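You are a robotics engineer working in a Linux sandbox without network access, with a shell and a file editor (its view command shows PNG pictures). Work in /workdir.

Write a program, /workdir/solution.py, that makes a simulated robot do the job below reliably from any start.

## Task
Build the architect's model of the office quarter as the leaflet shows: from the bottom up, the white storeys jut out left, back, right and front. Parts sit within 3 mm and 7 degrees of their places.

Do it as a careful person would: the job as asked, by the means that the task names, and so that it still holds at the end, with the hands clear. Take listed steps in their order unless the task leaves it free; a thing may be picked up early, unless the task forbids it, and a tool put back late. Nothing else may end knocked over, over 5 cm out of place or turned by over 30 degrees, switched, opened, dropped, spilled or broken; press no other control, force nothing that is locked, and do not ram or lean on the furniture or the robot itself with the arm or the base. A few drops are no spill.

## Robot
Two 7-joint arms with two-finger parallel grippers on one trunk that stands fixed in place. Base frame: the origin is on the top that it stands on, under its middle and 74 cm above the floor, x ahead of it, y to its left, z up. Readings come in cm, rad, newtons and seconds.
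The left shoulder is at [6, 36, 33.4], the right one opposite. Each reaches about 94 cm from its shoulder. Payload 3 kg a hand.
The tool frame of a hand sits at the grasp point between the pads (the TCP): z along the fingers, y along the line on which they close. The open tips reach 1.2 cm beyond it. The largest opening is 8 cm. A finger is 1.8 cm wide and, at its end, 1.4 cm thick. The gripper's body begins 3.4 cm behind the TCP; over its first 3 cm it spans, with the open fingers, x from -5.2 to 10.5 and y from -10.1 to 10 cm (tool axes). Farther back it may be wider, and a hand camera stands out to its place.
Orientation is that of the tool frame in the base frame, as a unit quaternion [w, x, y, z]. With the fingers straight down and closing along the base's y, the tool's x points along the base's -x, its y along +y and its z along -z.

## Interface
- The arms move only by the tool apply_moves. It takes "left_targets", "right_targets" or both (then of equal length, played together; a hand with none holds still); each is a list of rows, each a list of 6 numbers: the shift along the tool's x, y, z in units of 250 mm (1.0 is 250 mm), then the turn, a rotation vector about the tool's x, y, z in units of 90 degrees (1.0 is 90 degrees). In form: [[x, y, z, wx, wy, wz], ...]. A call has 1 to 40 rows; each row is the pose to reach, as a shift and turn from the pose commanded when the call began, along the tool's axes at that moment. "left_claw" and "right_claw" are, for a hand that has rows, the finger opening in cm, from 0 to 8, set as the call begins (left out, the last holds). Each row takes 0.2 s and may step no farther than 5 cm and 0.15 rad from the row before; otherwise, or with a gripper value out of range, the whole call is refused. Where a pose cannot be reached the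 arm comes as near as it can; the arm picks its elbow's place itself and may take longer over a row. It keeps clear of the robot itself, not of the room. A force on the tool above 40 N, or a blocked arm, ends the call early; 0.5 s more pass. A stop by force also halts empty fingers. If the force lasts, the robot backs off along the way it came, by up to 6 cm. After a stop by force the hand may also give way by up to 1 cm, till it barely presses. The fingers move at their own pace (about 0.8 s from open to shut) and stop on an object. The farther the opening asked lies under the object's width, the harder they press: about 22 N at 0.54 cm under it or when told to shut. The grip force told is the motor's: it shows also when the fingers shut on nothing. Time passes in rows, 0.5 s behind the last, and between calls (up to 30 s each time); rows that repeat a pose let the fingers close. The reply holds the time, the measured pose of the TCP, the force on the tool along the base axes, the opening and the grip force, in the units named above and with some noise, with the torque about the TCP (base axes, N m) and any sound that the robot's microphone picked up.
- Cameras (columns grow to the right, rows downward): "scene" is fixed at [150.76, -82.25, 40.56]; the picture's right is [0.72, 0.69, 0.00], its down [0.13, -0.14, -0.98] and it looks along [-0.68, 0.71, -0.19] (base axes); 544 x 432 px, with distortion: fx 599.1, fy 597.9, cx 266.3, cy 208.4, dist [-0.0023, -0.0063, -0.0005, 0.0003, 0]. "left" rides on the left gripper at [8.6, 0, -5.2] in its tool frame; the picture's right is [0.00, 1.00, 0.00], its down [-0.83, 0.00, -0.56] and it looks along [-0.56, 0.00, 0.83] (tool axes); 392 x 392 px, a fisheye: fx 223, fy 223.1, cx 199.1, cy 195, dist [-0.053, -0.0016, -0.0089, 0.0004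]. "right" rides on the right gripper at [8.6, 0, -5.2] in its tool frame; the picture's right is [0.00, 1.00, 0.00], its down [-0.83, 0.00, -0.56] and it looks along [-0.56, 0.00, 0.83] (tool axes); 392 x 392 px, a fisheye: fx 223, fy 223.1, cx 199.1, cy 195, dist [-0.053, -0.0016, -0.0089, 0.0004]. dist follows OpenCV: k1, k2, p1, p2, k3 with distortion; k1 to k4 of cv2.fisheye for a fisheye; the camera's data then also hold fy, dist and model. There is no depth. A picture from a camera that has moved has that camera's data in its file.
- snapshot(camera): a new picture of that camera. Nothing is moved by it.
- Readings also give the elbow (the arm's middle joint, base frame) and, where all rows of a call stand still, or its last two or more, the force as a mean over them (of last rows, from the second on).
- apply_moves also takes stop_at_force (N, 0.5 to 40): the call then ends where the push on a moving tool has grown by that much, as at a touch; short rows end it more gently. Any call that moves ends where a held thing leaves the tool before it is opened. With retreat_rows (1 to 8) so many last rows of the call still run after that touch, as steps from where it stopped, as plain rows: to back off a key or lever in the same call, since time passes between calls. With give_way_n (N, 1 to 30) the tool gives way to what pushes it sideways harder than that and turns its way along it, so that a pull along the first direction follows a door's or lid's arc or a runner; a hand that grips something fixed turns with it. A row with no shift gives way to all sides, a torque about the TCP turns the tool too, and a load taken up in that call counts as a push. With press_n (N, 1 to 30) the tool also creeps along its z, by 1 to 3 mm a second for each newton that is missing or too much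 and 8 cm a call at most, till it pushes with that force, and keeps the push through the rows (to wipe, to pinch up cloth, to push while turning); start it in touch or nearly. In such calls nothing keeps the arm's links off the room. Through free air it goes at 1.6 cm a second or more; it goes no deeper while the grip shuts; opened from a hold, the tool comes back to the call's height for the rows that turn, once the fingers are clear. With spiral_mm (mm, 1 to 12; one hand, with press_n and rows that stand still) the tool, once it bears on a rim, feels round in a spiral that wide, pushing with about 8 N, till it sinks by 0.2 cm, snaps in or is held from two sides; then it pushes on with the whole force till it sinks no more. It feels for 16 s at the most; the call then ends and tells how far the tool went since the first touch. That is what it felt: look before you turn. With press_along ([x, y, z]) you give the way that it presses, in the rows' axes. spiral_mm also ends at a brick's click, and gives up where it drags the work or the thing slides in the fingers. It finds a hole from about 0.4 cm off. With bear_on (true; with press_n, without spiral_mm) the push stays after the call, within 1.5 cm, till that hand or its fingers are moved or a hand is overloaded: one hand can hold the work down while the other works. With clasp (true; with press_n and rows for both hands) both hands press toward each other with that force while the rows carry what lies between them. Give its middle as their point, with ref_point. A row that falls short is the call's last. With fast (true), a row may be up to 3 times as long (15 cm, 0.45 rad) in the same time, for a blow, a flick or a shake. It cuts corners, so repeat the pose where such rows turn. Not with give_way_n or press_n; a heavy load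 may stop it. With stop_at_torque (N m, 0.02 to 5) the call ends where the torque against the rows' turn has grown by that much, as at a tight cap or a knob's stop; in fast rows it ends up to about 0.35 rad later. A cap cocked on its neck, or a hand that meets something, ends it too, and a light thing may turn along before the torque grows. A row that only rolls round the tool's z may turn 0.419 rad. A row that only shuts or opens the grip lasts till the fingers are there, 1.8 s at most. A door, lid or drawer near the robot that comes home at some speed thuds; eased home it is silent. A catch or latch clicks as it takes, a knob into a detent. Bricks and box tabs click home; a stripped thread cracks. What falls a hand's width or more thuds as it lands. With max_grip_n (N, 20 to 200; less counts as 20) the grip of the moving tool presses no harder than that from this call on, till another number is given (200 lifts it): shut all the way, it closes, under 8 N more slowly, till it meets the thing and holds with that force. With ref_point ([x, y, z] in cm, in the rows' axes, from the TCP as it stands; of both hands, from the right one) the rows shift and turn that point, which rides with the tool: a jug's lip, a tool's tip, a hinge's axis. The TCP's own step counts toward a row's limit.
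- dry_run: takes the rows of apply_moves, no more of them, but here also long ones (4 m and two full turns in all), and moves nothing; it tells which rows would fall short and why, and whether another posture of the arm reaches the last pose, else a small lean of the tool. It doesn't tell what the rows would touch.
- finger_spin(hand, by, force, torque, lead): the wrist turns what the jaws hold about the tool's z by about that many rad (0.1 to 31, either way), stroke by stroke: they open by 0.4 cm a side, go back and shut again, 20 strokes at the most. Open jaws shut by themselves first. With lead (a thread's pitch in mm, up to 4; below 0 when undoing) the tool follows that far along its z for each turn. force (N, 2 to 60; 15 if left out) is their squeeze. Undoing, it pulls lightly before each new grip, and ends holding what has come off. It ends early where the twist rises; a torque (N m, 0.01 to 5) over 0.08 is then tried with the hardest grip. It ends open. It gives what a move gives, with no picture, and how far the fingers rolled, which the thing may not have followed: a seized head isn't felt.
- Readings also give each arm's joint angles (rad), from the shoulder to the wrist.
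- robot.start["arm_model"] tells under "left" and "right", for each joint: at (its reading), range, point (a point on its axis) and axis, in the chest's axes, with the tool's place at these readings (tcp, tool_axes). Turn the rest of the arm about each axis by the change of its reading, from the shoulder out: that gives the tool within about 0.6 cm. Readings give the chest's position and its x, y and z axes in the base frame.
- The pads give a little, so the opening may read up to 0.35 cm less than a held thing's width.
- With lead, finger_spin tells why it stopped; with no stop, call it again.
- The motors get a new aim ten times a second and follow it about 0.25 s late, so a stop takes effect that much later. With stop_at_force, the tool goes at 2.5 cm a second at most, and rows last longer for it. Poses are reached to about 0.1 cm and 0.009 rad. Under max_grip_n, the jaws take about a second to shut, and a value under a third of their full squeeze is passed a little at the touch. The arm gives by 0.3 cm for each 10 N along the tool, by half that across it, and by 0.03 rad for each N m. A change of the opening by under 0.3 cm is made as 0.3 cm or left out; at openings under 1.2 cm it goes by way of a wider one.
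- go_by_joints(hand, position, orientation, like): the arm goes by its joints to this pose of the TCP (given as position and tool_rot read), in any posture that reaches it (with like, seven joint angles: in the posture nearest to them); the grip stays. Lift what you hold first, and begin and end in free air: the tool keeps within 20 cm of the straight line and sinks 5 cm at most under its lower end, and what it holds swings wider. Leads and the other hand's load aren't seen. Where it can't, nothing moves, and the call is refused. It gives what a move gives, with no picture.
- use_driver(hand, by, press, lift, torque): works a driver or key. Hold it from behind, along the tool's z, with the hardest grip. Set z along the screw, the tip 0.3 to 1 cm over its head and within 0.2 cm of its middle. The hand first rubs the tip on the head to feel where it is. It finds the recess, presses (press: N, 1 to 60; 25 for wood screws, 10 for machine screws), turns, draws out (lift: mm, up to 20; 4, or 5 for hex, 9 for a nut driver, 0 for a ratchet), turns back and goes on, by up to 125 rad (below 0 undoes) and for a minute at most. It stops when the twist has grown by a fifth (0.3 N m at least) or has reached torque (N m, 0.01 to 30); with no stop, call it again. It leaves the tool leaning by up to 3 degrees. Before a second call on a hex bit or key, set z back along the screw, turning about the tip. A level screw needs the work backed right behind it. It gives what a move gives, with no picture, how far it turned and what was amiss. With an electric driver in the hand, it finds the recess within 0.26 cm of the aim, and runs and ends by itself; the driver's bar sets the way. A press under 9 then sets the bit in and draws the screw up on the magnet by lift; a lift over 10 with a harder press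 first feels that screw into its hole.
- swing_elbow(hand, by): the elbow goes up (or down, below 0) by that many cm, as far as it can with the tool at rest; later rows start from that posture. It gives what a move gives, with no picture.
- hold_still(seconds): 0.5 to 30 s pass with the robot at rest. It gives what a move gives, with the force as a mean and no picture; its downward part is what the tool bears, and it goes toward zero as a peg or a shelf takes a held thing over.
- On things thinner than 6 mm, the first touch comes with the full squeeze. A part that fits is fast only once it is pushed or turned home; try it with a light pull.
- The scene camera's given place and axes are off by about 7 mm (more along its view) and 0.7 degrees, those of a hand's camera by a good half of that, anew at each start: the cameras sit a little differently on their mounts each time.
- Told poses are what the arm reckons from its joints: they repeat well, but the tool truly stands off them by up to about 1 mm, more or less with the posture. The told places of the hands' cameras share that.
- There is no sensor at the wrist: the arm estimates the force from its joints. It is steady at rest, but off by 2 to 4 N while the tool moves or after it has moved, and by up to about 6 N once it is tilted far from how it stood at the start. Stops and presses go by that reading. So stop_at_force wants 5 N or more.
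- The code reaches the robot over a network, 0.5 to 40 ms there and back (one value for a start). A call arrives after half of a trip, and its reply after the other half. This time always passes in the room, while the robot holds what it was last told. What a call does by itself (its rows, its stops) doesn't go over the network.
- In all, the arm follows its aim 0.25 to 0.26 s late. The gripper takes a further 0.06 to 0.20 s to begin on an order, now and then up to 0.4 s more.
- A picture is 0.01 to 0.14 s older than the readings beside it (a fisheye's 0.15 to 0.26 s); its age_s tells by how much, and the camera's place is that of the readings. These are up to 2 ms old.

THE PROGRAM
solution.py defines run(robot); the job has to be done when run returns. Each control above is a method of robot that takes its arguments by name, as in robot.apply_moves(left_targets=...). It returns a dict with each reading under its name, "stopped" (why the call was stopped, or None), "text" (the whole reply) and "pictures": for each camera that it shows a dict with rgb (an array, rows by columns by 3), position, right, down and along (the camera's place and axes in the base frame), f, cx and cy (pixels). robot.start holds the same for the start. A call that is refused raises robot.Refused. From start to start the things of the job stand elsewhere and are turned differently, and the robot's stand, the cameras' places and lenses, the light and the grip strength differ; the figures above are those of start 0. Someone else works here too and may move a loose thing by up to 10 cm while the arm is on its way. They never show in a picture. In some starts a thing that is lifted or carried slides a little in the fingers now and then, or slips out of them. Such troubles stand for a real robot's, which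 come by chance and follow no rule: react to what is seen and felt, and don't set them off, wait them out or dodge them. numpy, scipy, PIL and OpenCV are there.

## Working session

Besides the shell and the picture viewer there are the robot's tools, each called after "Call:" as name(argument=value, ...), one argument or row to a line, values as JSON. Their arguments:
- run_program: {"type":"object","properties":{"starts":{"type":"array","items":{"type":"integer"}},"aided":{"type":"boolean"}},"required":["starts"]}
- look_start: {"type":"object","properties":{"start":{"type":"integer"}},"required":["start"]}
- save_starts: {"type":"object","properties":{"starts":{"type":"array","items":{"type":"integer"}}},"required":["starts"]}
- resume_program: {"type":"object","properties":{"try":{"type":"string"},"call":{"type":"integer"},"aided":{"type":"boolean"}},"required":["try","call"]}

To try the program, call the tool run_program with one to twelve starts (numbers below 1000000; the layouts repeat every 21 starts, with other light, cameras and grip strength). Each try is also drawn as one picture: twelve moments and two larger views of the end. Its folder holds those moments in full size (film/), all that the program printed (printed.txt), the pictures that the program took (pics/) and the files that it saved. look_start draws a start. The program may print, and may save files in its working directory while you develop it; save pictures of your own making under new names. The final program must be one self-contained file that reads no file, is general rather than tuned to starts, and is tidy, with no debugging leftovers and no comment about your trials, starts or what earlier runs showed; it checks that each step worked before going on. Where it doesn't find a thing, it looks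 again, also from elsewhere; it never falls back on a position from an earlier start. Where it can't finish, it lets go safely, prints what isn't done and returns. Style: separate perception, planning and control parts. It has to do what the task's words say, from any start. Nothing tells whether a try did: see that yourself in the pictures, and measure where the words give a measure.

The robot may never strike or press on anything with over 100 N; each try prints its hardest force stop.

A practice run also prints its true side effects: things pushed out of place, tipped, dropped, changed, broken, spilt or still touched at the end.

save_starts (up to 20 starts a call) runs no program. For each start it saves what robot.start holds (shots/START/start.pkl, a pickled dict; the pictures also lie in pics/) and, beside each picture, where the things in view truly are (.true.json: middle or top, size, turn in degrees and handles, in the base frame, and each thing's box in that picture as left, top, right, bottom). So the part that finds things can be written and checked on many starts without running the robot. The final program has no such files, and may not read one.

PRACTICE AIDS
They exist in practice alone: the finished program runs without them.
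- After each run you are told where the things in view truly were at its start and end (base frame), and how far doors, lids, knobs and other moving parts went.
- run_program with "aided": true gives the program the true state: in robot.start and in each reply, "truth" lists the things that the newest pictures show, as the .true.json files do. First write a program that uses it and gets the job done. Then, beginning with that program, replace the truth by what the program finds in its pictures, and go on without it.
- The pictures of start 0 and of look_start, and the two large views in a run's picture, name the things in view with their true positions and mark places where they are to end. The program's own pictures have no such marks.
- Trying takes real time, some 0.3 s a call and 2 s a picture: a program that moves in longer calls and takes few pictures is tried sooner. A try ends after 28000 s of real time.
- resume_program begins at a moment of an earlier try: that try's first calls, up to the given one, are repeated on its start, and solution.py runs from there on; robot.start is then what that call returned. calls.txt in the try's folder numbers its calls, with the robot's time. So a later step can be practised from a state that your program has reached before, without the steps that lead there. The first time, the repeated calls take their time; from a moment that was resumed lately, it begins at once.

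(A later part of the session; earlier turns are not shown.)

```bash
cd /workdir && wc -l src/* && cat src/6_job.py
```

```text
   192 src/1_geometry.py
   391 src/2_kit.py
   746 src/3_perception.py
   584 src/4_planning.py
   141 src/5_control.py
   485 src/6_job.py
  2539 total
# ======================================================================================
# The job
# ======================================================================================

WORK_MIDDLE = (52.0, 10.0)
OVERVIEW_HEIGHT = 42.0
PLACE_TOLERANCE, TURN_TOLERANCE = 0.3, 7.0
TRIES_PER_STEP, SEARCHES_PER_STEP = 12, 3
SEAT_OFFSETS = [(0, 0)] * 3 + [(radius * np.cos(angle), radius * np.sin(angle))
                               for radius, count in ((0.2, 6), (0.4, 8)) for angle in np.arange(count) * 2 * np.pi / count]


class Scout:
    """Takes the hands about and keeps the picture of the world up to date."""

    def __init__(self, robot):
        self.driver, self.world = Driver(robot), World()
        self.arms = self.driver.arms
        self.planner = Planner(self.world, self.arms)

    def go(self, arm, goal, opening=None, alone=True):
        """Takes a hand to a tool pose; if it works alone, the other arm is parked first."""
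        if alone:
            self.park(self.planner.other(arm))
        widest = None if opening is None else max(opening, arm.opening)
        tools = None if arm.sag > 0.8 and not arm.load else self.planner.route(arm, goal, widest)
        if tools is None:
            self.park(arm)
            tools = self.planner.route(arm, goal, widest)
        if tools is None:
            raise NoWay(f"the {arm.side} hand has no clear way")
        self.driver.travel(arm, tools, opening)

    def park(self, arm):
        if not arm.is_parked:
            tools = self.planner.route(arm, arm.parking)
            if tools is None:
                raise NoWay(f"the {arm.side} hand has no clear way back")
            self.driver.travel(arm, tools)
        if arm.sag > 0.3:
            self.driver.raise_elbow(arm)

    def look(self, target, offset, arms=None, yaw=None):
        """A list with a view of a target from an offset, or from higher up; empty if no arm gets there."""
        arms = arms or [arm for arm in self.arms if arm.load is None]
        for rise in (0, 4, 9, 15):
            for arm, tool in self.planner.viewpoints(arms, target + offset + rise * EZ, target, yaw)[:2]:
                with contextlib.suppress(NoWay):
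                    self.go(arm, tool, 8.0)
                    return [self.driver.picture(arm)]
        return []

    def look_around(self, target, distance, height, count=4, start=45):
        return [view for rotation in yaws(360 / count, start, start + 359)
                for view in self.look(target, rotation @ (distance, 0, height))]

    def find_layout(self):
        for arm in self.arms:
            self.driver.travel(arm, leg(arm.tool, raised(arm.tool, max(0, arm.parking[2, 3] + 2 - arm.tool[2, 3]))), 8.0)
        for shift in ((0, 0), (-8, 0), (0, -14), (0, 14)):
            middle = np.add(WORK_MIDDLE, shift)
            views = [view for arm in self.arms
                     for view in self.look(np.array([middle[0] + 5, middle[1] + 10 * arm.outward, 0]), (-9, 0, OVERVIEW_HEIGHT), [arm], 0)]
            if views and self.world.find_layout(views, middle):
                return views
        raise Trouble("the plinth, the board and the leaflet were not found")

    def survey_views(self, arm, shift=0.0):
        """Pictures of the arm's side of the board, from close above."""
        spots = transform(self.world.board.frame, [(x + shift, y) + (BOARD_TOP,) for row, x in enumerate((-32, -16, 0, 16, 32))
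                                                   for y in (11, -3, -16)[::(-1) ** row]])
        ours = [spot for spot in spots if (spot[1] > self.world.board.centre[1] - 8) == (arm.outward > 0)]
        ours.sort(key=lambda spot: round(arm.outward * (spot[1] - self.world.board.centre[1]) / 16))
        return [view for spot in ours for view in self.look(spot, (-4.5, 0, 22), [arm], 0)]

    def board_space(self, top=5.0):
        return transform(self.world.board.frame, block_of_points((0, 0), (48, 26), top))

    def survey(self):
        """Finds the layout, learns how the cameras sit and finds the parts."""
        overviews, close, views = self.find_layout(), [], []
        for arm in self.arms[::-1]:
            for yaw in (80, 0, -90, -170):
                yaw *= arm.outward
                close += self.look(self.world.plinth.centre, turn(EZ, yaw) @ (-8, 0, 22), [arm], yaw)
            views += self.survey_views(arm)
        self.world.calibrate(overviews + close)
        self.world.track_layout(overviews + views)
        self.search(views + close, self.board_space())

    def search(self, views, points):
        """Looks for the missing parts at the points; where a find is not beyond doubt, it looks again from near by."""
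        world, search = self.world, Search(self.world, views, points)
        for shape, count in world.missing([arm.load.thing for arm in self.arms if arm.load]).items():
            found = search.find(shape, count)
            sure = [result for result in found if beyond_doubt(shape, result)][:count]
            world.loose += [Thing(shape, result.frame, result.score) for result in sure]
            self.look_closer(shape, [result for result in found if not beyond_doubt(shape, result)], count - len(sure))

    def look_closer(self, shape, found, count):
        """Looks at some doubtful finds from near by and takes in the best of them, up to a count."""
        world, unlikely = self.world, []
        for result in found[:count + 3]:
            centre = transform(result.frame, shape.anchor)
            if count == 0 or world.leaflet.body.distances(centre[None])[0] < 1.0:
                continue
            views, solids = self.look_around(centre, 10, 13, 3), world.solids()
            fits = [settle(shape, result.frame, views, solids), examine(shape, centre, views, solids)]
            best = world.credit(shape, max((other for other in fits if other), key=lambda other: other.score))
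            if best.score > LIKELY:
                world.loose.append(Thing(shape, best.frame, best.score))
                count -= 1
            elif best.score > DOUBTFUL:
                unlikely.append(best)
        for result in sorted(unlikely, key=lambda result: -result.score):
            if count and plausibility(shape, result.frame, world.solids()) > 0.5:
                world.loose.append(Thing(shape, result.frame, result.score))
                count -= 1

    def look_again(self, spot):
        """Brings up to date what is known about the surroundings of a spot."""
        target = np.array([*spot[:2], BOARD_TOP])
        self.review(self.look_around(target, 9, 21), block_of_points(target, 16, 6))

    def look_everywhere(self, attempt):
        views = [view for arm in self.arms for view in self.survey_views(arm, (7, -7, 0)[attempt % 3])]
        self.review(views, self.board_space(5.0 + 5 * (attempt > 0)))

    def review(self, views, points):
        world = self.world
        over_plinth = [view for view in views if np.linalg.norm((view.eye - world.plinth.centre)[:2]) < 20]
        if over_plinth and not world.track_plinth(over_plinth):
            self.refind_plinth()
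        world.track_loose(views)
        self.search(views, points)

    def refind_plinth(self):
        if not self.world.find_plinth(self.look_around(self.world.plinth.centre, 10, 34, 3)):
            raise Trouble("the plinth is not where it was")


class Handler(Scout):
    """Picks parts up, passes them from hand to hand and sets them down."""

    @contextlib.contextmanager
    def trying(self, stance):
        """Makes the planner shy of a stance in which something goes wrong."""
        try:
            yield
        except Trouble as trouble:
            if not isinstance(trouble, Moved):
                self.planner.note_failure(stance)
            raise

    def withdraw(self, arm):
        self.driver.travel(arm, leg(arm.commanded, backed(arm.commanded, STAND_OFF), stride=2.0))

    def take(self, thing, stance, check):
        """Brings a hand from its stand-off to a part and closes it. The check refits the part in pictures on the way."""
        arm, grasp, name, views = stance.arm, stance.grasp, thing.shape.name, []
        for distance in (3.0, 0.0) if thing.shape.is_peg else (0.0,):
            views.append(self.driver.picture(arm))
            check(thing, stance, views)
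            goal = thing.frame @ grasp.hold
            self.driver.glide(arm, backed(goal, (goal[:3, 3] - arm.tool[:3, 3]) @ goal[:3, 2]))
            self.driver.feel(arm, backed(goal, distance), 0.5)
            if np.linalg.norm(backed(goal, distance)[:3, 3] - arm.tool[:3, 3]) > 0.3:
                self.withdraw(arm)
                raise Missed(f"the hand met something on its way to the {name}", thing.centre)
        offset = transform(inverse(goal), arm.tool[:3, 3]) * (1, 0, 1)
        if not self.driver.close_on(arm, grasp.width):
            self.driver.release(arm, stance.opening)
            self.withdraw(arm)
            raise Missed(f"the fingers did not close on the {name}", thing.centre)
        return Load(thing, Grasp(thing.shape, grasp.hold @ pose(offset), grasp.width))

    def check_room(self, obstacles, thing, stance):
        tool = thing.frame @ stance.grasp.hold
        if min(obstacles.gap(hand_body(stance.opening), backed(tool, distance)) for distance in (0, 1, 2, 4)) < -0.3:
            raise Trouble(f"there is no room for the hand at the {thing.shape.name}")

    def check_lying(self, thing, stance, views):
        gone = self.world.track_loose(views, thing)
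        if gone:
            raise Moved(f"the {gone[0].shape.name} is not where it was", gone[0].centre)
        self.check_room(self.planner.obstacles([thing]), thing, stance)

    def check_offered(self, thing, stance, views):
        giver = self.planner.other(stance.arm)
        hand = giver.load.grasp.hand.placed(giver.tool)
        result = fit(thing.shape, thing.frame, views, hand.solids, belief(0.15, 2), expected=giver.load_frame)
        if result.score > DOUBTFUL:
            thing.move_to(result.frame)
        self.check_room(hand, thing, stance)

    def pick(self, thing, stance):
        arm = stance.arm
        thing.move_to(stance.frame)
        self.go(arm, backed(stance.frame @ stance.grasp.hold, STAND_OFF), stance.opening)
        try:
            arm.load = self.take(thing, stance, self.check_lying)
        except Missed:
            self.world.forget(thing)
            raise
        self.world.loose.remove(thing)
        self.driver.travel(arm, leg(arm.commanded, raised(arm.commanded, 3.5), stride=1.2))

    def measure_load(self, arm, view, height_known=False):
        """Refits how the load sits in the fingers."""
        result = measure_held(arm.load.thing.shape, arm.load_frame, view, self.world.solids(), height_known)
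        arm.hold_at(result.frame if result.score > DOUBTFUL / 2 else arm.load_frame)

    def hand_over(self, give, take):
        giver, taker, thing = give.arm, take.arm, give.arm.load.thing
        self.go(giver, give.frame @ giver.load.grasp.hold)
        self.measure_load(giver, self.driver.picture(giver))
        giver.hold_at(thing.frame @ inverse(give.frame) @ take.frame)
        self.go(taker, backed(thing.frame @ take.grasp.hold, STAND_OFF), take.opening, alone=False)
        taker.load = self.take(thing, take, self.check_offered)
        self.driver.release(giver, give.opening)
        self.withdraw(giver)

    def put_down(self, stance):
        """Leaves the load at a free spot."""
        arm, thing = stance.arm, stance.arm.load.thing
        self.go(arm, raised(stance.frame, 3) @ arm.load.grasp.hold)
        self.measure_load(arm, self.driver.picture(arm))
        self.driver.glide(arm, raised(stance.frame, 2.5) @ arm.load.grasp.hold)
        self.driver.feel(arm, raised(stance.frame, -0.3) @ arm.load.grasp.hold, 0.3)
        thing.move_to(arm.load_frame)
        self.driver.release(arm, stance.opening)
        self.world.loose.append(thing)
        thing.moves += 1
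        self.withdraw(arm)
        if self.world.track_loose([self.driver.picture(arm)], thing):
            raise Moved(f"the {thing.shape.name} did not stay where it was put", thing.centre)

    def empty_hands(self):
        """Sets down whatever a hand holds; where no free spot can be reached, it is lowered where it is."""
        for arm in self.arms:
            if arm.load:
                plan = self.planner.plan_set_down(arm.load.thing, arm.holding)
                if plan:
                    with self.trying(plan.drop):
                        self.put_down(plan.drop)
                    continue
                self.driver.feel(arm, raised(arm.tool, -arm.load_frame[2, 3]), 0.5)
                spot = arm.load_frame[:3, 3]
                self.driver.release(arm, arm.opening + 1.0)
                self.withdraw(arm)
                raise Trouble("a part had to be left where it was", spot)

    def recover(self, trouble):
        """Empties the hands and looks where things went wrong."""
        spots = [trouble.spot]
        for _ in range(4):
            try:
                self.empty_hands()
                while spots:
                    spot = spots.pop()
                    if spot is not None:
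                        self.look_again(spot)
                return
            except Trouble as further:
                print(f"While recovering: {further}.")
                spots.append(further.spot)


class Builder(Handler):
    """Builds the model step by step, checking each."""

    def __init__(self, robot):
        super().__init__(robot)
        self.tries, self.searches = Counter(), Counter()

    def sight_seat(self, arm, index, height_known):
        """Measures the load, the plinth and the carrier in one picture. False if the plinth has been moved."""
        world, view = self.world, self.driver.picture(arm)
        self.measure_load(arm, view, height_known)
        hiding = arm.load.thing.body.solids
        if not world.track_plinth([view], hiding):
            self.park(arm)
            self.refind_plinth()
            return False
        if STEPS[index].carrier is not None:
            carrier = world.seated[STEPS[index].carrier]
            result = world.track(carrier, [view], hiding, 0.1)
            if result.score > DOUBTFUL:
                carrier.move_to(result.frame)
            elif result.score < DOUBTFUL / 2 and result.seen > 25:
                raise Trouble(f"the {carrier.shape.name} is not seen at its place", carrier.centre)
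        return True

    def lower(self, arm, index, goal, feeling_round):
        """Lowers the load to a touch, and presses it home if it has entered. Returns how high it stays."""
        def height():
            return arm.load_frame[2, 3] - self.world.aim(index)[2, 3]

        depth = STEPS[index].depth
        self.driver.feel(arm, goal, 0.15)
        if abs(height() - depth) < 0.22:
            arm.hold_at(raised(arm.load_frame, depth - height()))
        if feeling_round and height() > depth - 0.4:
            self.driver.feel_round(arm, TOUCH_FORCE)
        if 0.12 < height() < depth - 0.3:
            self.driver.feel(arm, raised(arm.tool, -height() - 0.7), 0.1, PRESS_FORCE)
        return height()

    def stands_home(self, arm, index):
        """Whether a picture shows that the held peg stands in its hole."""
        view = self.driver.picture(arm)
        self.world.track_plinth([view], arm.load.thing.shape.body.placed(arm.load_frame).solids)
        self.measure_load(arm, view)
        distance, angle = self.world.misfit(index, arm.load_frame)
        return distance < 0.6 and angle < 14

    def seat(self, index, stance):
        """Lowers the load onto its stud or into its hole and lets go. False if it has to be planned anew."""
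        arm, step, world = stance.arm, STEPS[index], self.world
        thing, variant, touched = arm.load.thing, inverse(world.aim(index)) @ stance.frame, False

        def tool_at(height, offset=(0, 0)):
            return shifted(world.aim(index), (*offset, height)) @ variant @ arm.load.grasp.hold

        self.go(arm, tool_at(step.depth + HOVER))
        for attempt, offset in enumerate(SEAT_OFFSETS[:None if step.shape.is_peg else 9]):
            if (attempt < 3 or step.shape.is_peg) and not self.sight_seat(arm, index, touched):
                return False
            opening = approach(self.planner.obstacles(), tool_at(0), stance.grasp.width, -0.05)[1]
            if opening is None:
                return False
            self.driver.glide(arm, tool_at(max(step.depth + 0.3, arm.load_frame[2, 3] - world.aim(index)[2, 3] - 0.4), offset), 0.4)
            height = self.lower(arm, index, tool_at(-0.3, offset), step.shape is TREE and attempt in (1, 2))
            if height < 0.25 and (not step.shape.is_peg or self.stands_home(arm, index)):
                thing.move_to(raised(arm.load_frame, world.aim(index)[2, 3] - arm.load_frame[2, 3]))
                self.driver.release(arm, opening)
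                world.seated[index] = thing
                self.withdraw(arm)
                return True
            touched = abs(height - step.depth) < 0.05
            self.driver.glide(arm, raised(arm.tool, max(step.depth - height, 0) + 0.5), 0.3)
            if height > step.depth + 0.5 and attempt > 0:
                break
        raise Trouble(f"the {step.name} would not go home", world.aim(index)[:3, 3])

    def confirm(self, index, views, margin):
        """Refits a seated part in the views. Tells whether it is at its place, within a share of the tolerance."""
        thing = self.world.seated[index]
        result = self.world.track(thing, views)
        if result.score > DOUBTFUL:
            thing.move_to(result.frame)
        return result.score > DOUBTFUL and self.in_place(index, result.frame, margin)

    def in_place(self, index, frame, margin):
        distance, angle = self.world.misfit(index, frame)
        return distance < margin * PLACE_TOLERANCE and angle < margin * TURN_TOLERANCE

    def inspect(self, index):
        """Looks at the top part of a stack from several sides. If it is amiss, it counts as loose again."""
        world, thing = self.world, self.world.seated[index]
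        views = self.look_around(thing.centre, 12, 11, 3)
        if not world.track_plinth(views):
            self.refind_plinth()
        if len(views) < 2 or self.confirm(index, views, 0.9):
            return
        solids = world.solids(thing)
        right = fit(thing.shape, world.place(index), views, solids, belief(0.08, 1.5))
        other = examine(thing.shape, transform(thing.frame, thing.shape.anchor), views, solids)
        if self.in_place(index, right.frame, 1) and right.score > max(DOUBTFUL / 2, 0.9 * other.score if other else 0):
            thing.move_to(right.frame)
            return
        print(f"{STEPS[index].name}: it does not sit right.")
        world.loose.append(world.seated.pop(index))
        if other and other.score > DOUBTFUL:
            thing.move_to(other.frame)
        if STEPS[index].carrier is not None:
            self.inspect(STEPS[index].carrier)
        if not other or other.score <= DOUBTFUL:
            self.look_again(thing.centre)

    def carry_out(self, index, plan):
        with self.trying(plan.pick):
            self.pick(plan.thing, plan.pick)
        if not plan.seats:
            with self.trying(plan.drop):
                self.put_down(plan.drop)
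            return
        for _ in range(4):
            arm, seated = plan.drop.arm, False
            with contextlib.suppress(NoWay), self.trying(plan.drop):
                if plan.meeting:
                    self.hand_over(*plan.meeting)
                seated = self.seat(index, plan.drop)
            if seated:
                view = self.driver.picture(arm)
                if not (self.world.track_plinth([view]) and self.confirm(index, [view], 0.75)):
                    self.inspect(index)
                return
            holder = next(arm for arm in self.arms if arm.load)
            plan = self.planner.plan_seating(index, [plan.thing], held=holder.holding)
            if plan is None:
                break
        raise Trouble(f"the {STEPS[index].name} cannot be seated as it is held")

    def look_for(self, shape, attempt):
        """Looks anew at the known parts of a kind and, failing those, over the whole table."""
        known = [thing for thing in self.world.loose if thing.shape is shape]
        for thing in known:
            self.world.loose.remove(thing)
            self.look_again(thing.centre)
        if attempt or not known:
            self.look_everywhere(attempt)

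    def check_model(self):
        """Looks at the whole model from all sides, and more closely at each stack whose top seems amiss."""
        world = self.world
        views = self.look_around(world.plinth.centre + 5 * EZ, 19, 20)
        if not world.track_plinth(views):
            self.refind_plinth()
        for index in world.stack_tops():
            if not self.confirm(index, best_views(views, world.seated[index].centre + EZ, [], 4) or views, 0.9):
                self.inspect(index)

    def undone(self):
        return [index for index in range(len(STEPS)) if index not in self.world.seated]

    def next_step(self):
        """The first step that is not done, has its carrier and has not been given up; else None."""
        return next((index for index in self.undone() if STEPS[index].carrier in (None, *self.world.seated)
                     and self.tries[index] < TRIES_PER_STEP and self.searches[index] <= SEARCHES_PER_STEP), None)

    def try_step(self, index):
        self.tries[index] += 1
        plan = self.planner.plan_step(index)
        if plan:
            self.carry_out(index, plan)
            return
        self.searches[index] += 1
        if self.searches[index] <= SEARCHES_PER_STEP:
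            self.look_for(STEPS[index].shape, self.searches[index] - 1)

    def clear_surroundings(self):
        """Moves the parts away that could not be taken once the model stands next to them."""
        for thing in list(self.world.loose):
            try:
                plan = thing in self.world.loose and self.planner.plan_rescue(thing)
                if plan:
                    self.carry_out(None, plan)
            except Trouble as trouble:
                print(f"Moving the {thing.shape.name}: {trouble}.")
                self.recover(trouble)

    def build(self):
        """Does the steps in their order. The model is checked after trouble near it, and at the end."""
        self.survey()
        self.clear_surroundings()
        checked, shaken = False, False
        while (index := self.next_step()) is not None or not checked:
            checked, shaken = shaken or index is None, False
            try:
                if checked:
                    self.check_model()
                else:
                    self.try_step(index)
            except Trouble as trouble:
                print(f"{'Checking' if checked else STEPS[index].name}: {trouble}.")
                self.recover(trouble)
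                shaken = not checked and trouble.spot is not None and self.world.near_model(trouble.spot)

    def finish(self):
        """Leaves the hands empty and clear of the model."""
        self.recover(Trouble("the job ends"))
        for arm in self.arms:
            self.park(arm)


def run(robot):
    builder = Builder(robot)
    for phase in (builder.build, builder.finish):
        try:
            phase()
        except Trouble as trouble:
            print(f"Stopped: {trouble}.")
    undone = [STEPS[index].name for index in builder.undone()]
    print("Not done: " + ", ".join(undone) + "." if undone else "The model is built.")
```

```bash
cd /workdir && cat src/5_control.py
```

```text
# ======================================================================================
# Control
# ======================================================================================

TOUCH_FORCE, PRESS_FORCE = 8.0, 20.0
SQUEEZE = 1.0


class Trouble(Exception):
    """Something did not go as planned. The spot, if there is one, is where to look again."""

    def __init__(self, text, spot=None):
        super().__init__(text)
        self.spot = spot


class Moved(Trouble):
    """A thing is not where it was."""


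class Missed(Trouble):
    """A hand did not get hold of a part."""


class NoWay(Trouble):
    """A hand has no clear way to its goal."""


class Driver:
    """Moves the arms and keeps their readings."""

    def __init__(self, robot):
        self.robot = robot
        start = robot.start
        chest = pose(start["chest position"], np.array(start["chest axes"]).T)
        self.arms = [Arm(side, start["arm_model"][side], chest) for side in ("left", "right")]
        self.read(start)
        for arm in self.arms:
            arm.commanded = arm.tool

    def read(self, reply):
        for arm in self.arms:
            rotation = Rotation.from_quat(np.roll(reply[f"{arm.side}_tool_rot"], -1)).as_matrix()
            arm.tool, arm.joints = pose(reply[f"{arm.side}_position"], rotation), np.array(reply[f"{arm.side}_joint angles"])
            arm.opening, arm.squeeze = reply[f"{arm.side}_opening"], reply[f"{arm.side}_grasp_force"]

    def picture(self, arm):
        return View(self.robot.snapshot(camera=arm.side)["pictures"][arm.side], arm.camera, arm.tool, arm.opening)

    @staticmethod
    def grips(arm, width):
        return arm.squeeze > 5 and max(width - 0.6, 0.08) < arm.opening < width + 0.4

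    def check_loads(self):
        for arm in self.arms:
            if arm.load and not self.grips(arm, arm.load.grasp.width):
                name, spot, arm.load = arm.load.thing.shape.name, arm.load_frame[:3, 3], None
                raise Trouble(f"the {name} slipped out of the fingers", spot)

    def command(self, name, **arguments):
        """Makes a call and takes in its readings. Returns why it was stopped, or None."""
        try:
            reply = getattr(self.robot, name)(**arguments)
        except self.robot.Refused as refusal:
            raise Trouble(f"a move was refused: {refusal}") from refusal
        self.read(reply)
        return reply["stopped"]

    def play(self, arm, tools, opening=None, **options):
        """Runs through tool poses, in as few calls as may be. Returns why it was stopped, or None.

        Rows count from the pose last commanded, which is reckoned from both the rows and the readings.
        """
        if opening is not None:
            options[f"{arm.side}_claw"] = float(np.clip(opening, 0, 8))
        while tools:
            steps = inverse(arm.commanded) @ np.array(tools[:40])
            spins = Rotation.from_matrix(steps[:, :3, :3]).as_rotvec()
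            count = np.argmax(np.r_[np.linalg.norm(spins, axis=1) > 2.6, True])
            rows = np.c_[steps[:, :3, 3] / 25, spins / (np.pi / 2)][:count].round(7)
            stopped = self.command("apply_moves", **{f"{arm.side}_targets": rows.tolist()}, **options)
            short = twist_between(arm.tool, tools[count - 1])
            if np.linalg.norm(short[:3]) > 0.8 or np.linalg.norm(short[3:]) > 0.05:
                stopped = stopped or "the arm fell short"
            arm.commanded = arm.tool if stopped else twisted(arm.tool, 0.65 * short, arm.tool[:3, 3])
            self.check_loads()
            if stopped:
                return stopped
            tools = tools[count:]
        return None

    def travel(self, arm, tools, opening=None):
        """Follows tool poses through free air and comes to rest."""
        stopped = self.play(arm, tools + (tools[-1:] or [arm.tool]) * 2, opening)
        if stopped:
            raise Trouble(f"the {arm.side} arm did not get through: {stopped}", arm.tool[:3, 3])

    @staticmethod
    def line(start, goal, stride):
        twist = twist_between(start, goal)
        count = int(np.ceil(max(np.linalg.norm(twist[:3]) / stride, np.linalg.norm(twist[3:]) / 0.05, 1)))
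        return [twisted(start, twist * (row + 1) / count, start[:3, 3]) for row in range(count)]

    def glide(self, arm, goal, stride=1.0):
        """Goes straight and slowly to a tool pose, where nothing is expected in the way."""
        self.travel(arm, self.line(arm.commanded, goal, stride))

    def feel(self, arm, goal, stride, force=TOUCH_FORCE):
        """Goes straight towards a tool pose. Tells whether a touch ended that."""
        return bool(self.play(arm, self.line(arm.commanded, goal, stride) + [goal] * 2, stop_at_force=force))

    def feel_round(self, arm, force):
        """Presses straight down and feels round in a spiral for a hole."""
        self.play(arm, [arm.commanded] * 2, press_n=force, spiral_mm=4, press_along=(-EZ @ arm.tool[:3, :3]).tolist())

    def raise_elbow(self, arm):
        """Takes up the posture with the elbow on top, at the same tool pose."""
        orientation = np.roll(Rotation.from_matrix(arm.tool[:3, :3]).as_quat(), 1)
        with contextlib.suppress(Trouble):
            self.command("go_by_joints", hand=arm.side, position=arm.tool[:3, 3].tolist(), orientation=orientation.tolist(),
                         like=arm.postures(arm.tool[None])[0][0].tolist())
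        arm.commanded = arm.tool
        self.check_loads()

    def set_opening(self, arm, opening):
        self.play(arm, [arm.commanded] * 2, opening)

    def close_on(self, arm, width):
        """Closes the fingers on a thing of a width. Tells whether they hold it."""
        self.set_opening(arm, width - SQUEEZE)
        if not self.grips(arm, width):
            self.command("hold_still", seconds=1.0)
        return self.grips(arm, width)

    def release(self, arm, opening):
        arm.load = None
        self.set_opening(arm, opening)
        if arm.opening < opening - 0.3:
            self.command("hold_still", seconds=1.0)
```

```bash
cd /workdir && sed -n 1,300p src/4_planning.py
```

```text
# ======================================================================================
# Planning
# ======================================================================================

POINTING_DOWN = np.diag([-1.0, 1.0, -1.0])
PAD_MIDDLE = 0.33
STAND_OFF = 7.0
HOVER = 1.2
LEAST_GAP, CRUISE_GAP, CRUISE_FLOOR = 0.1, 1.5, 7.5
ROW_SHIFT, ROW_TURN = 4.5, 0.135
HANDOVER_COST, DETOUR_COST = 6.0, 17.0

# The hand behind its fingers, in the tool frame and with a margin: palm, plug box, camera, its stalk and wrist.
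HAND_BACK = Body.wrapped([
    Solid([(x * half, y * 10.4, z) for x in (-1, 1) for y in (-1, 1) for half, z in ((2.15, -3.3), (3.3, -10.5))]),
    Solid.box((-5.45, -2.0, -8.3), (-2.0, 2.0, -4.15)),
    Solid.box((6.9, -1.6, -8.5), (10.85, 1.6, -4.6)),
    Solid.box((2.0, -1.3, -10.3), (8.5, 1.3, -6.3)),
    Solid.box((-4.7, -9.8, -16.3), (4.7, 9.8, -10.5)),
    Solid.box((-5.2, -5.2, -27), (5.2, 5.2, -16.3))], 1.6)
LINK_RADIUS = 6.5

# The arms keep out of the room that the cameras do not survey, and off the side where the other one is parked.
UNSEEN = Body([Solid.box((-200, 65.3, 0), (200, 200, 200)), Solid.box((-200, -200, 0), (200, -65.3, 200)),
               Solid.box((-200, -200, 0), (-11, 200, 200))])
CROSS_REACH, SIDE_REACH = 35.0, 63.6


@lru_cache(maxsize=None)
def hand_body(opening):
    return Body.joined([Body.wrapped(finger_solids(opening), 0.5), HAND_BACK])


@lru_cache(maxsize=None)
def hand_corners(opening):
    return np.vstack([solid.corners for solid in finger_solids(opening)[::3] + HAND_BACK.solids])


class Grasp:
    """A way to hold a part: the tool's pose in the part's frame, and the width between the pads."""

    def __init__(self, shape, hold, width, cost=0.0, firm=True):
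        self.shape, self.hold, self.width, self.cost, self.firm = shape, hold, width, cost, firm
        self.hand = hand_body(round(width, 1))

    @cached_property
    def fits(self):
        """Whether the hand touches the part with its pads only."""
        body, ajar = self.shape.body, hand_body(round(min(8.0, self.width + 0.6), 1))
        return (body.gap(hand_body(round(self.width + 0.2, 1)), self.hold) > 0.02
                and all(body.gap(ajar, backed(self.hold, distance)) > 0.1 for distance in (0.7, 1.5, 3)))


# An arm at a part that lies at a frame, with the opening for the way there and back.
Stance = namedtuple("Stance", "cost arm frame grasp opening")
# A part's way from where it is taken to where it is left, which is its seat or a free spot. With a
# handover, the meeting holds the stances of the giver and the taker.
Plan = namedtuple("Plan", "cost thing pick meeting drop seats")
Load = namedtuple("Load", "thing grasp")


class Arm:
    """An arm's kinematics, with its latest readings and what it holds."""

    def __init__(self, side, model, chest):
        self.side, self.camera = side, Camera()
        self.rest, self.limits = np.array(model["at"]), np.array(model["range"])
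        self.points, self.axes = transform(chest, model["point"]), np.array(model["axis"]) @ chest[:3, :3].T
        self.rest_tool = chest @ pose(model["tcp"], np.array(model["tool_axes"]).T)
        self.shoulder = self.points[0]
        self.outward = np.sign(self.shoulder[1])
        self.parking = pose(self.shoulder + (44, 8 * self.outward, -3), turn(EZ, -90 * self.outward) @ POINTING_DOWN)
        self.tool = self.commanded = self.rest_tool
        self.joints, self.opening, self.squeeze, self.load = self.rest, 8.0, 0.0, None

    def forward(self, joints):
        """For each row of joint angles the tool's rotation and position, and the joints' points and axes."""
        rotation, shift = np.tile(np.eye(3), (len(joints), 1, 1)), np.zeros((len(joints), 3))
        turns = Rotation.from_rotvec(((joints - self.rest)[..., None] * self.axes).reshape(-1, 3)).as_matrix().reshape(-1, 7, 3, 3)
        points, axes = np.zeros((2, len(joints), 7, 3))
        for joint in range(7):
            points[:, joint], axes[:, joint] = rotation @ self.points[joint] + shift, rotation @ self.axes[joint]
            rotation = rotation @ turns[:, joint]
            shift = points[:, joint] - rotation @ self.points[joint]
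        return rotation @ self.rest_tool[:3, :3], rotation @ self.rest_tool[:3, 3] + shift, points, axes

    def solve(self, tools, joints, rounds, raising=0.0):
        """Moves rows of joint angles towards tool poses, raising the elbow at a rate; also tells which arrived."""
        for _ in range(rounds):
            rotation, position, points, axes = self.forward(joints)
            error = np.c_[(tools[:, :3, 3] - position) / 40, Rotation.from_matrix(tools[:, :3, :3] @ rotation.transpose(0, 2, 1)).as_rotvec()]
            size = np.linalg.norm(error, axis=1)
            if size.max() < 0.004:
                break
            jacobian = np.concatenate([np.cross(axes, position[:, None] - points) / 40, axes], 2)
            pull = -raising * joints * (0, 0, 1, 0, 0, 0, 0) * np.clip(10 * size, 0, 1)[:, None]
            wanted = error * np.minimum(1, 0.3 / (size + 1e-9))[:, None] - np.einsum("njk,nj->nk", jacobian, pull)
            square = jacobian.transpose(0, 2, 1) @ jacobian + 0.002 * np.eye(6)
            joints = joints + pull + (jacobian @ np.linalg.solve(square, wanted[..., None]))[..., 0]
        return joints, size < 0.01

    def postures(self, tools):
        """Joint angles for tool poses, with the elbow up; also tells which poses they reach."""
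        joints = np.tile([0, 0.45, 0, 1.95, 0, 0.8, 0], (len(tools), 1))
        joints[:, 0] = np.radians(heading(tools[:, :3, 3] - self.shoulder)) * self.axes[0, 2]
        rotation, _, _, axes = self.forward(joints)
        joints[:, 6] = np.radians(wrapped_degrees(tool_yaw(tools[:, :3, :3]) - tool_yaw(rotation))) * np.sign(axes[:, 6, 2])
        joints, reached = self.solve(tools, joints, 16, 0.15)
        middle = self.limits[6].mean()
        joints[:, 6] = middle + np.radians(wrapped_degrees(np.degrees(joints[:, 6] - middle)))
        return joints, reached

    def slack(self, joints):
        """The least angle by which the joints stay off their limits and the elbow off its full stretch."""
        return np.minimum(np.minimum(joints - self.limits[:, 0], self.limits[:, 1] - joints).min(1), joints[:, 3] - 0.55)

    def links(self, joints):
        """The middles of balls that make up the forearm and the wrist."""
        points = self.forward(joints)[2]
        return np.stack([points[:, 3] + share * (points[:, 5] - points[:, 3]) for share in (0, 0.25, 0.5, 0.75, 1)], 1)

    @staticmethod
    def links_clear(links, obstacles):
        return obstacles.distances(links.reshape(-1, 3), LINK_RADIUS).reshape(len(links), -1).min(1) >= LINK_RADIUS

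    def strain(self, tools, obstacles):
        """A cost for each tool pose, without end where the arm cannot take it."""
        joints, reached = self.postures(tools)
        slack, links = self.slack(joints), self.links(joints)
        cost = 4 * (1 - slack / 0.7).clip(0) ** 2 + (1 - joints[:, 5] / 0.3).clip(0) + 0.3 * joints[:, 4] ** 2
        cost += (np.linalg.norm(tools[:, :2, 3] - self.shoulder[:2], axis=1) / 80) ** 2 + 0.03 * joints[:, 6] ** 2
        sides = np.c_[tools[:, 1, :3] @ hand_corners(8.0).T + tools[:, 1, 3:], links[:, :, 1] - LINK_RADIUS * self.outward]
        inside = ((-self.outward * sides).max(1) < CROSS_REACH) & ((self.outward * sides).max(1) < SIDE_REACH)
        return np.where(reached & (slack > 0.15) & inside & self.links_clear(links, obstacles), cost, np.inf)

    def can_follow(self, tools, obstacles):
        """Whether the arm gets through the tool poses from its present posture, no nearer to limits than it is now."""
        joints = [self.joints[None]]
        least = min(0.03, self.slack(joints[0])[0] - 0.02)
        for tool in tools:
            step, reached = self.solve(tool[None], joints[-1], 5)
            if not reached[0] or self.slack(step)[0] < least:
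                return False
            joints.append(step)
        gaps = obstacles.distances(self.links(np.vstack(joints)).reshape(-1, 3), LINK_RADIUS).reshape(len(joints), -1)
        return gaps.min() >= gaps[0].min() - 0.5

    @property
    def sag(self):
        """How far the elbow has wandered round from its highest place, as an angle of the upper arm."""
        return abs(self.joints[2] - self.postures(self.tool[None])[0][0, 2])

    @property
    def is_parked(self):
        return np.linalg.norm(twist_between(self.tool, self.parking) * (1, 1, 1, 10, 10, 10)) < 2

    @property
    def load_frame(self):
        return self.tool @ inverse(self.load.grasp.hold)

    def hold_at(self, frame):
        """Notes that the load is at a frame now."""
        thing, grasp = self.load
        self.load = Load(thing, Grasp(thing.shape, inverse(frame) @ self.tool, grasp.width))
        thing.move_to(frame)

    @property
    def holding(self):
        """The stance in which the arm holds its load now."""
        return Stance(0.0, self, self.load_frame, self.load.grasp, None)

    def moving_body(self, opening=None):
        """The hand with its load, in the tool frame."""
        hand = hand_body(round(self.opening if opening is None else opening, 1))
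        return Body.joined([hand, self.load.thing.shape.body.placed(inverse(self.load.grasp.hold))]) if self.load else hand

    def standing_body(self):
        """The hand with its load, and the forearm, where they are now."""
        balls = [Solid.box(link - LINK_RADIUS * 0.8, link + LINK_RADIUS * 0.8) for link in self.links(self.joints[None])[0]]
        return Body.joined([self.moving_body().placed(self.tool), Body(balls)])


def swing_vectors(rotations):
    """The rotation vectors that lean a tool from straight down to its direction."""
    along = rotations[..., 2]
    return unit(np.cross(-EZ, along)) * np.arccos(np.clip(-along[..., 2:], -1, 1))


def tool_yaw(rotations):
    upright = Rotation.from_rotvec(-swing_vectors(rotations)).as_matrix() @ rotations
    return heading(-upright[..., 0])


def eased(rows):
    """Shares of a way that takes so many rows at full speed, with slower rows at both ends."""
    for count in itertools.count(1):
        steps = np.minimum(0.3 * np.minimum(np.arange(count) + 1, count - np.arange(count)), 1)
        if steps.sum() >= rows:
            return np.cumsum(steps) / steps.sum()


def leg(start, end, long_way=False, stride=ROW_SHIFT):
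    """Tool poses from start to end; the tool turns about the vertical the short way round, or the long."""
    swings = swing_vectors(np.array([start[:3, :3], end[:3, :3]]))
    yaw = tool_yaw(start[:3, :3])
    spin = wrapped_degrees(tool_yaw(end[:3, :3]) - yaw)
    spin -= 360 * np.sign(spin) * long_way
    shift = end[:3, 3] - start[:3, 3]
    rows = max(np.linalg.norm(shift) / stride, (np.radians(abs(spin)) + np.linalg.norm(swings[1] - swings[0])) / ROW_TURN)
    return [pose(start[:3, 3] + share * shift, Rotation.from_rotvec(swings[0] + share * (swings[1] - swings[0])).as_matrix()
                 @ turn(EZ, yaw + share * spin) @ POINTING_DOWN) for share in eased(rows) if rows > 0.003]


@lru_cache(maxsize=None)
def grasps(shape):
    result = []
    for grip in shape.grips:
        for closing in [EY] if grip.closing is None else [grip.closing, -grip.closing]:
            for pitch, setback in itertools.product(range(0, 360, 15), grip.setbacks):
                along = turn(closing, pitch) @ (EZ if closing[2] == 0 else EX)
                hold = pose(grip.point - (PAD_MIDDLE + setback) * along, np.c_[np.cross(closing, along), closing, along])
                result.append(Grasp(shape, hold, grip.width, grip.cost + 0.8 * setback, grip.firm))
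    return result


def crowding(gap, comfort=0.8):
    return 3 * max(0.0, 1 - gap / comfort) ** 2


def approach(obstacles, tool, width, least=LEAST_GAP):
    """The cost of bringing the hand to a tool pose along its fingers and closing it there, with the best opening."""
    if obstacles.gap(hand_body(round(width, 1)), tool) < least:
        return np.inf, None
    options = [(np.inf, None)]
    for margin, cost in ((1.8, 0), (1.1, 0.4), (0.6, 1.5)):
        opening = round(min(8.0, width + margin), 1)
        hand = hand_body(opening)
        if cost < min(options)[0] and obstacles.gap(hand, tool) >= least:
            gap = min(obstacles.gap(hand, backed(tool, distance)) for distance in (0.5, 1.5, 3, 5, STAND_OFF))
            if gap >= least:
                options.append((cost + crowding(gap - least + LEAST_GAP), opening))
    return min(options)


@lru_cache(maxsize=None)
def pairings(give, take):
    """Ways for two hands to hold a part at once, as cost, the taker's turn about the part and both openings."""
    options, giving = [], give.hand.placed(give.hold)
    for symmetry in give.shape.symmetries[::3 if give.shape.is_round else 1]:
        hold = symmetry @ take.hold
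        if 55 < degrees_between(hold[:3, 2], give.hold[:3, 2]) < 140:
            cost, opening = approach(giving, hold, take.width, 0.35)
            more, release = approach(take.hand.placed(hold), give.hold, give.width, 0.35) if opening else (0, None)
            if release:
                options.append((cost + more + 0.7 * (1 - hold[:3, 0] @ give.hold[:3, 2]), symmetry, opening, release))
    return sorted(options, key=lambda option: option[0])


def rolled_level(shape, frame):
    """A round part's pose, turned about its own axis so that its y lies level."""
    level = np.cross(EZ, frame[:3, 2])
    if not shape.is_round or np.linalg.norm(level) < 0.02:
        return frame
    return pose(frame[:3, 3], np.c_[np.cross(unit(level), frame[:3, 2]), unit(level), frame[:3, 2]])


class Site:
    """The frames at which a part is taken or may be left, and the arms' stances there.

    The tool leans no more than the steepest angle, keeps the least gap, and should have the focus in sight.
    """

    def __init__(self, shape, frames, obstacles, steepest, costs=0.0, focus=None, least=LEAST_GAP):
        self.shape, self.frames, self.obstacles, self.steepest, self.costs = shape, frames, obstacles, steepest, costs
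        self.focus, self.least, self.stances, self.approaches, self.variant_costs = focus, least, {}, {}, {}

    def lean_costs(self, grasp):
        lean = degrees_between(self.frames[:, :3, :3] @ grasp.hold[:3, 2], -EZ)
        return np.where(lean <= self.steepest, (lean / 30) ** 2 + lean / 40 + self.costs, np.inf)

    def open_costs(self, grasp):
        """The lean costs, without end where a corner of the hand would be too near to something."""
        if grasp not in self.variant_costs:
            costs = self.variant_costs[grasp] = self.lean_costs(grasp)
            variants, corners = np.flatnonzero(np.isfinite(costs)), hand_corners(round(min(8.0, grasp.width + 0.6), 1))
            if len(variants):
                points = np.vstack([transform(tool, corners) for tool in self.frames[variants] @ grasp.hold])
                costs[variants[self.obstacles.distances(points, 0.2).reshape(len(variants), -1).min(1) < self.least]] = np.inf
        return self.variant_costs[grasp].copy()

    def approach(self, grasp, variant):
        key = grasp, variant
        if key not in self.approaches:
            tool = self.frames[variant] @ grasp.hold
            cost, opening = approach(self.obstacles, tool, grasp.width, self.least)
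            if opening and any(self.obstacles.gap(grasp.hand, raised(tool, height)) < self.least for height in (1, 2.5, 4, 6)):
                cost = np.inf
            if cost < np.inf and self.focus is not None:
                eye = transform(raised(tool, 2.0), CAMERA_MOUNT[:3, 3])
                cost += 3.0 * any(solid.hides(eye, self.focus[None])[0] for solid in self.obstacles.solids)
```

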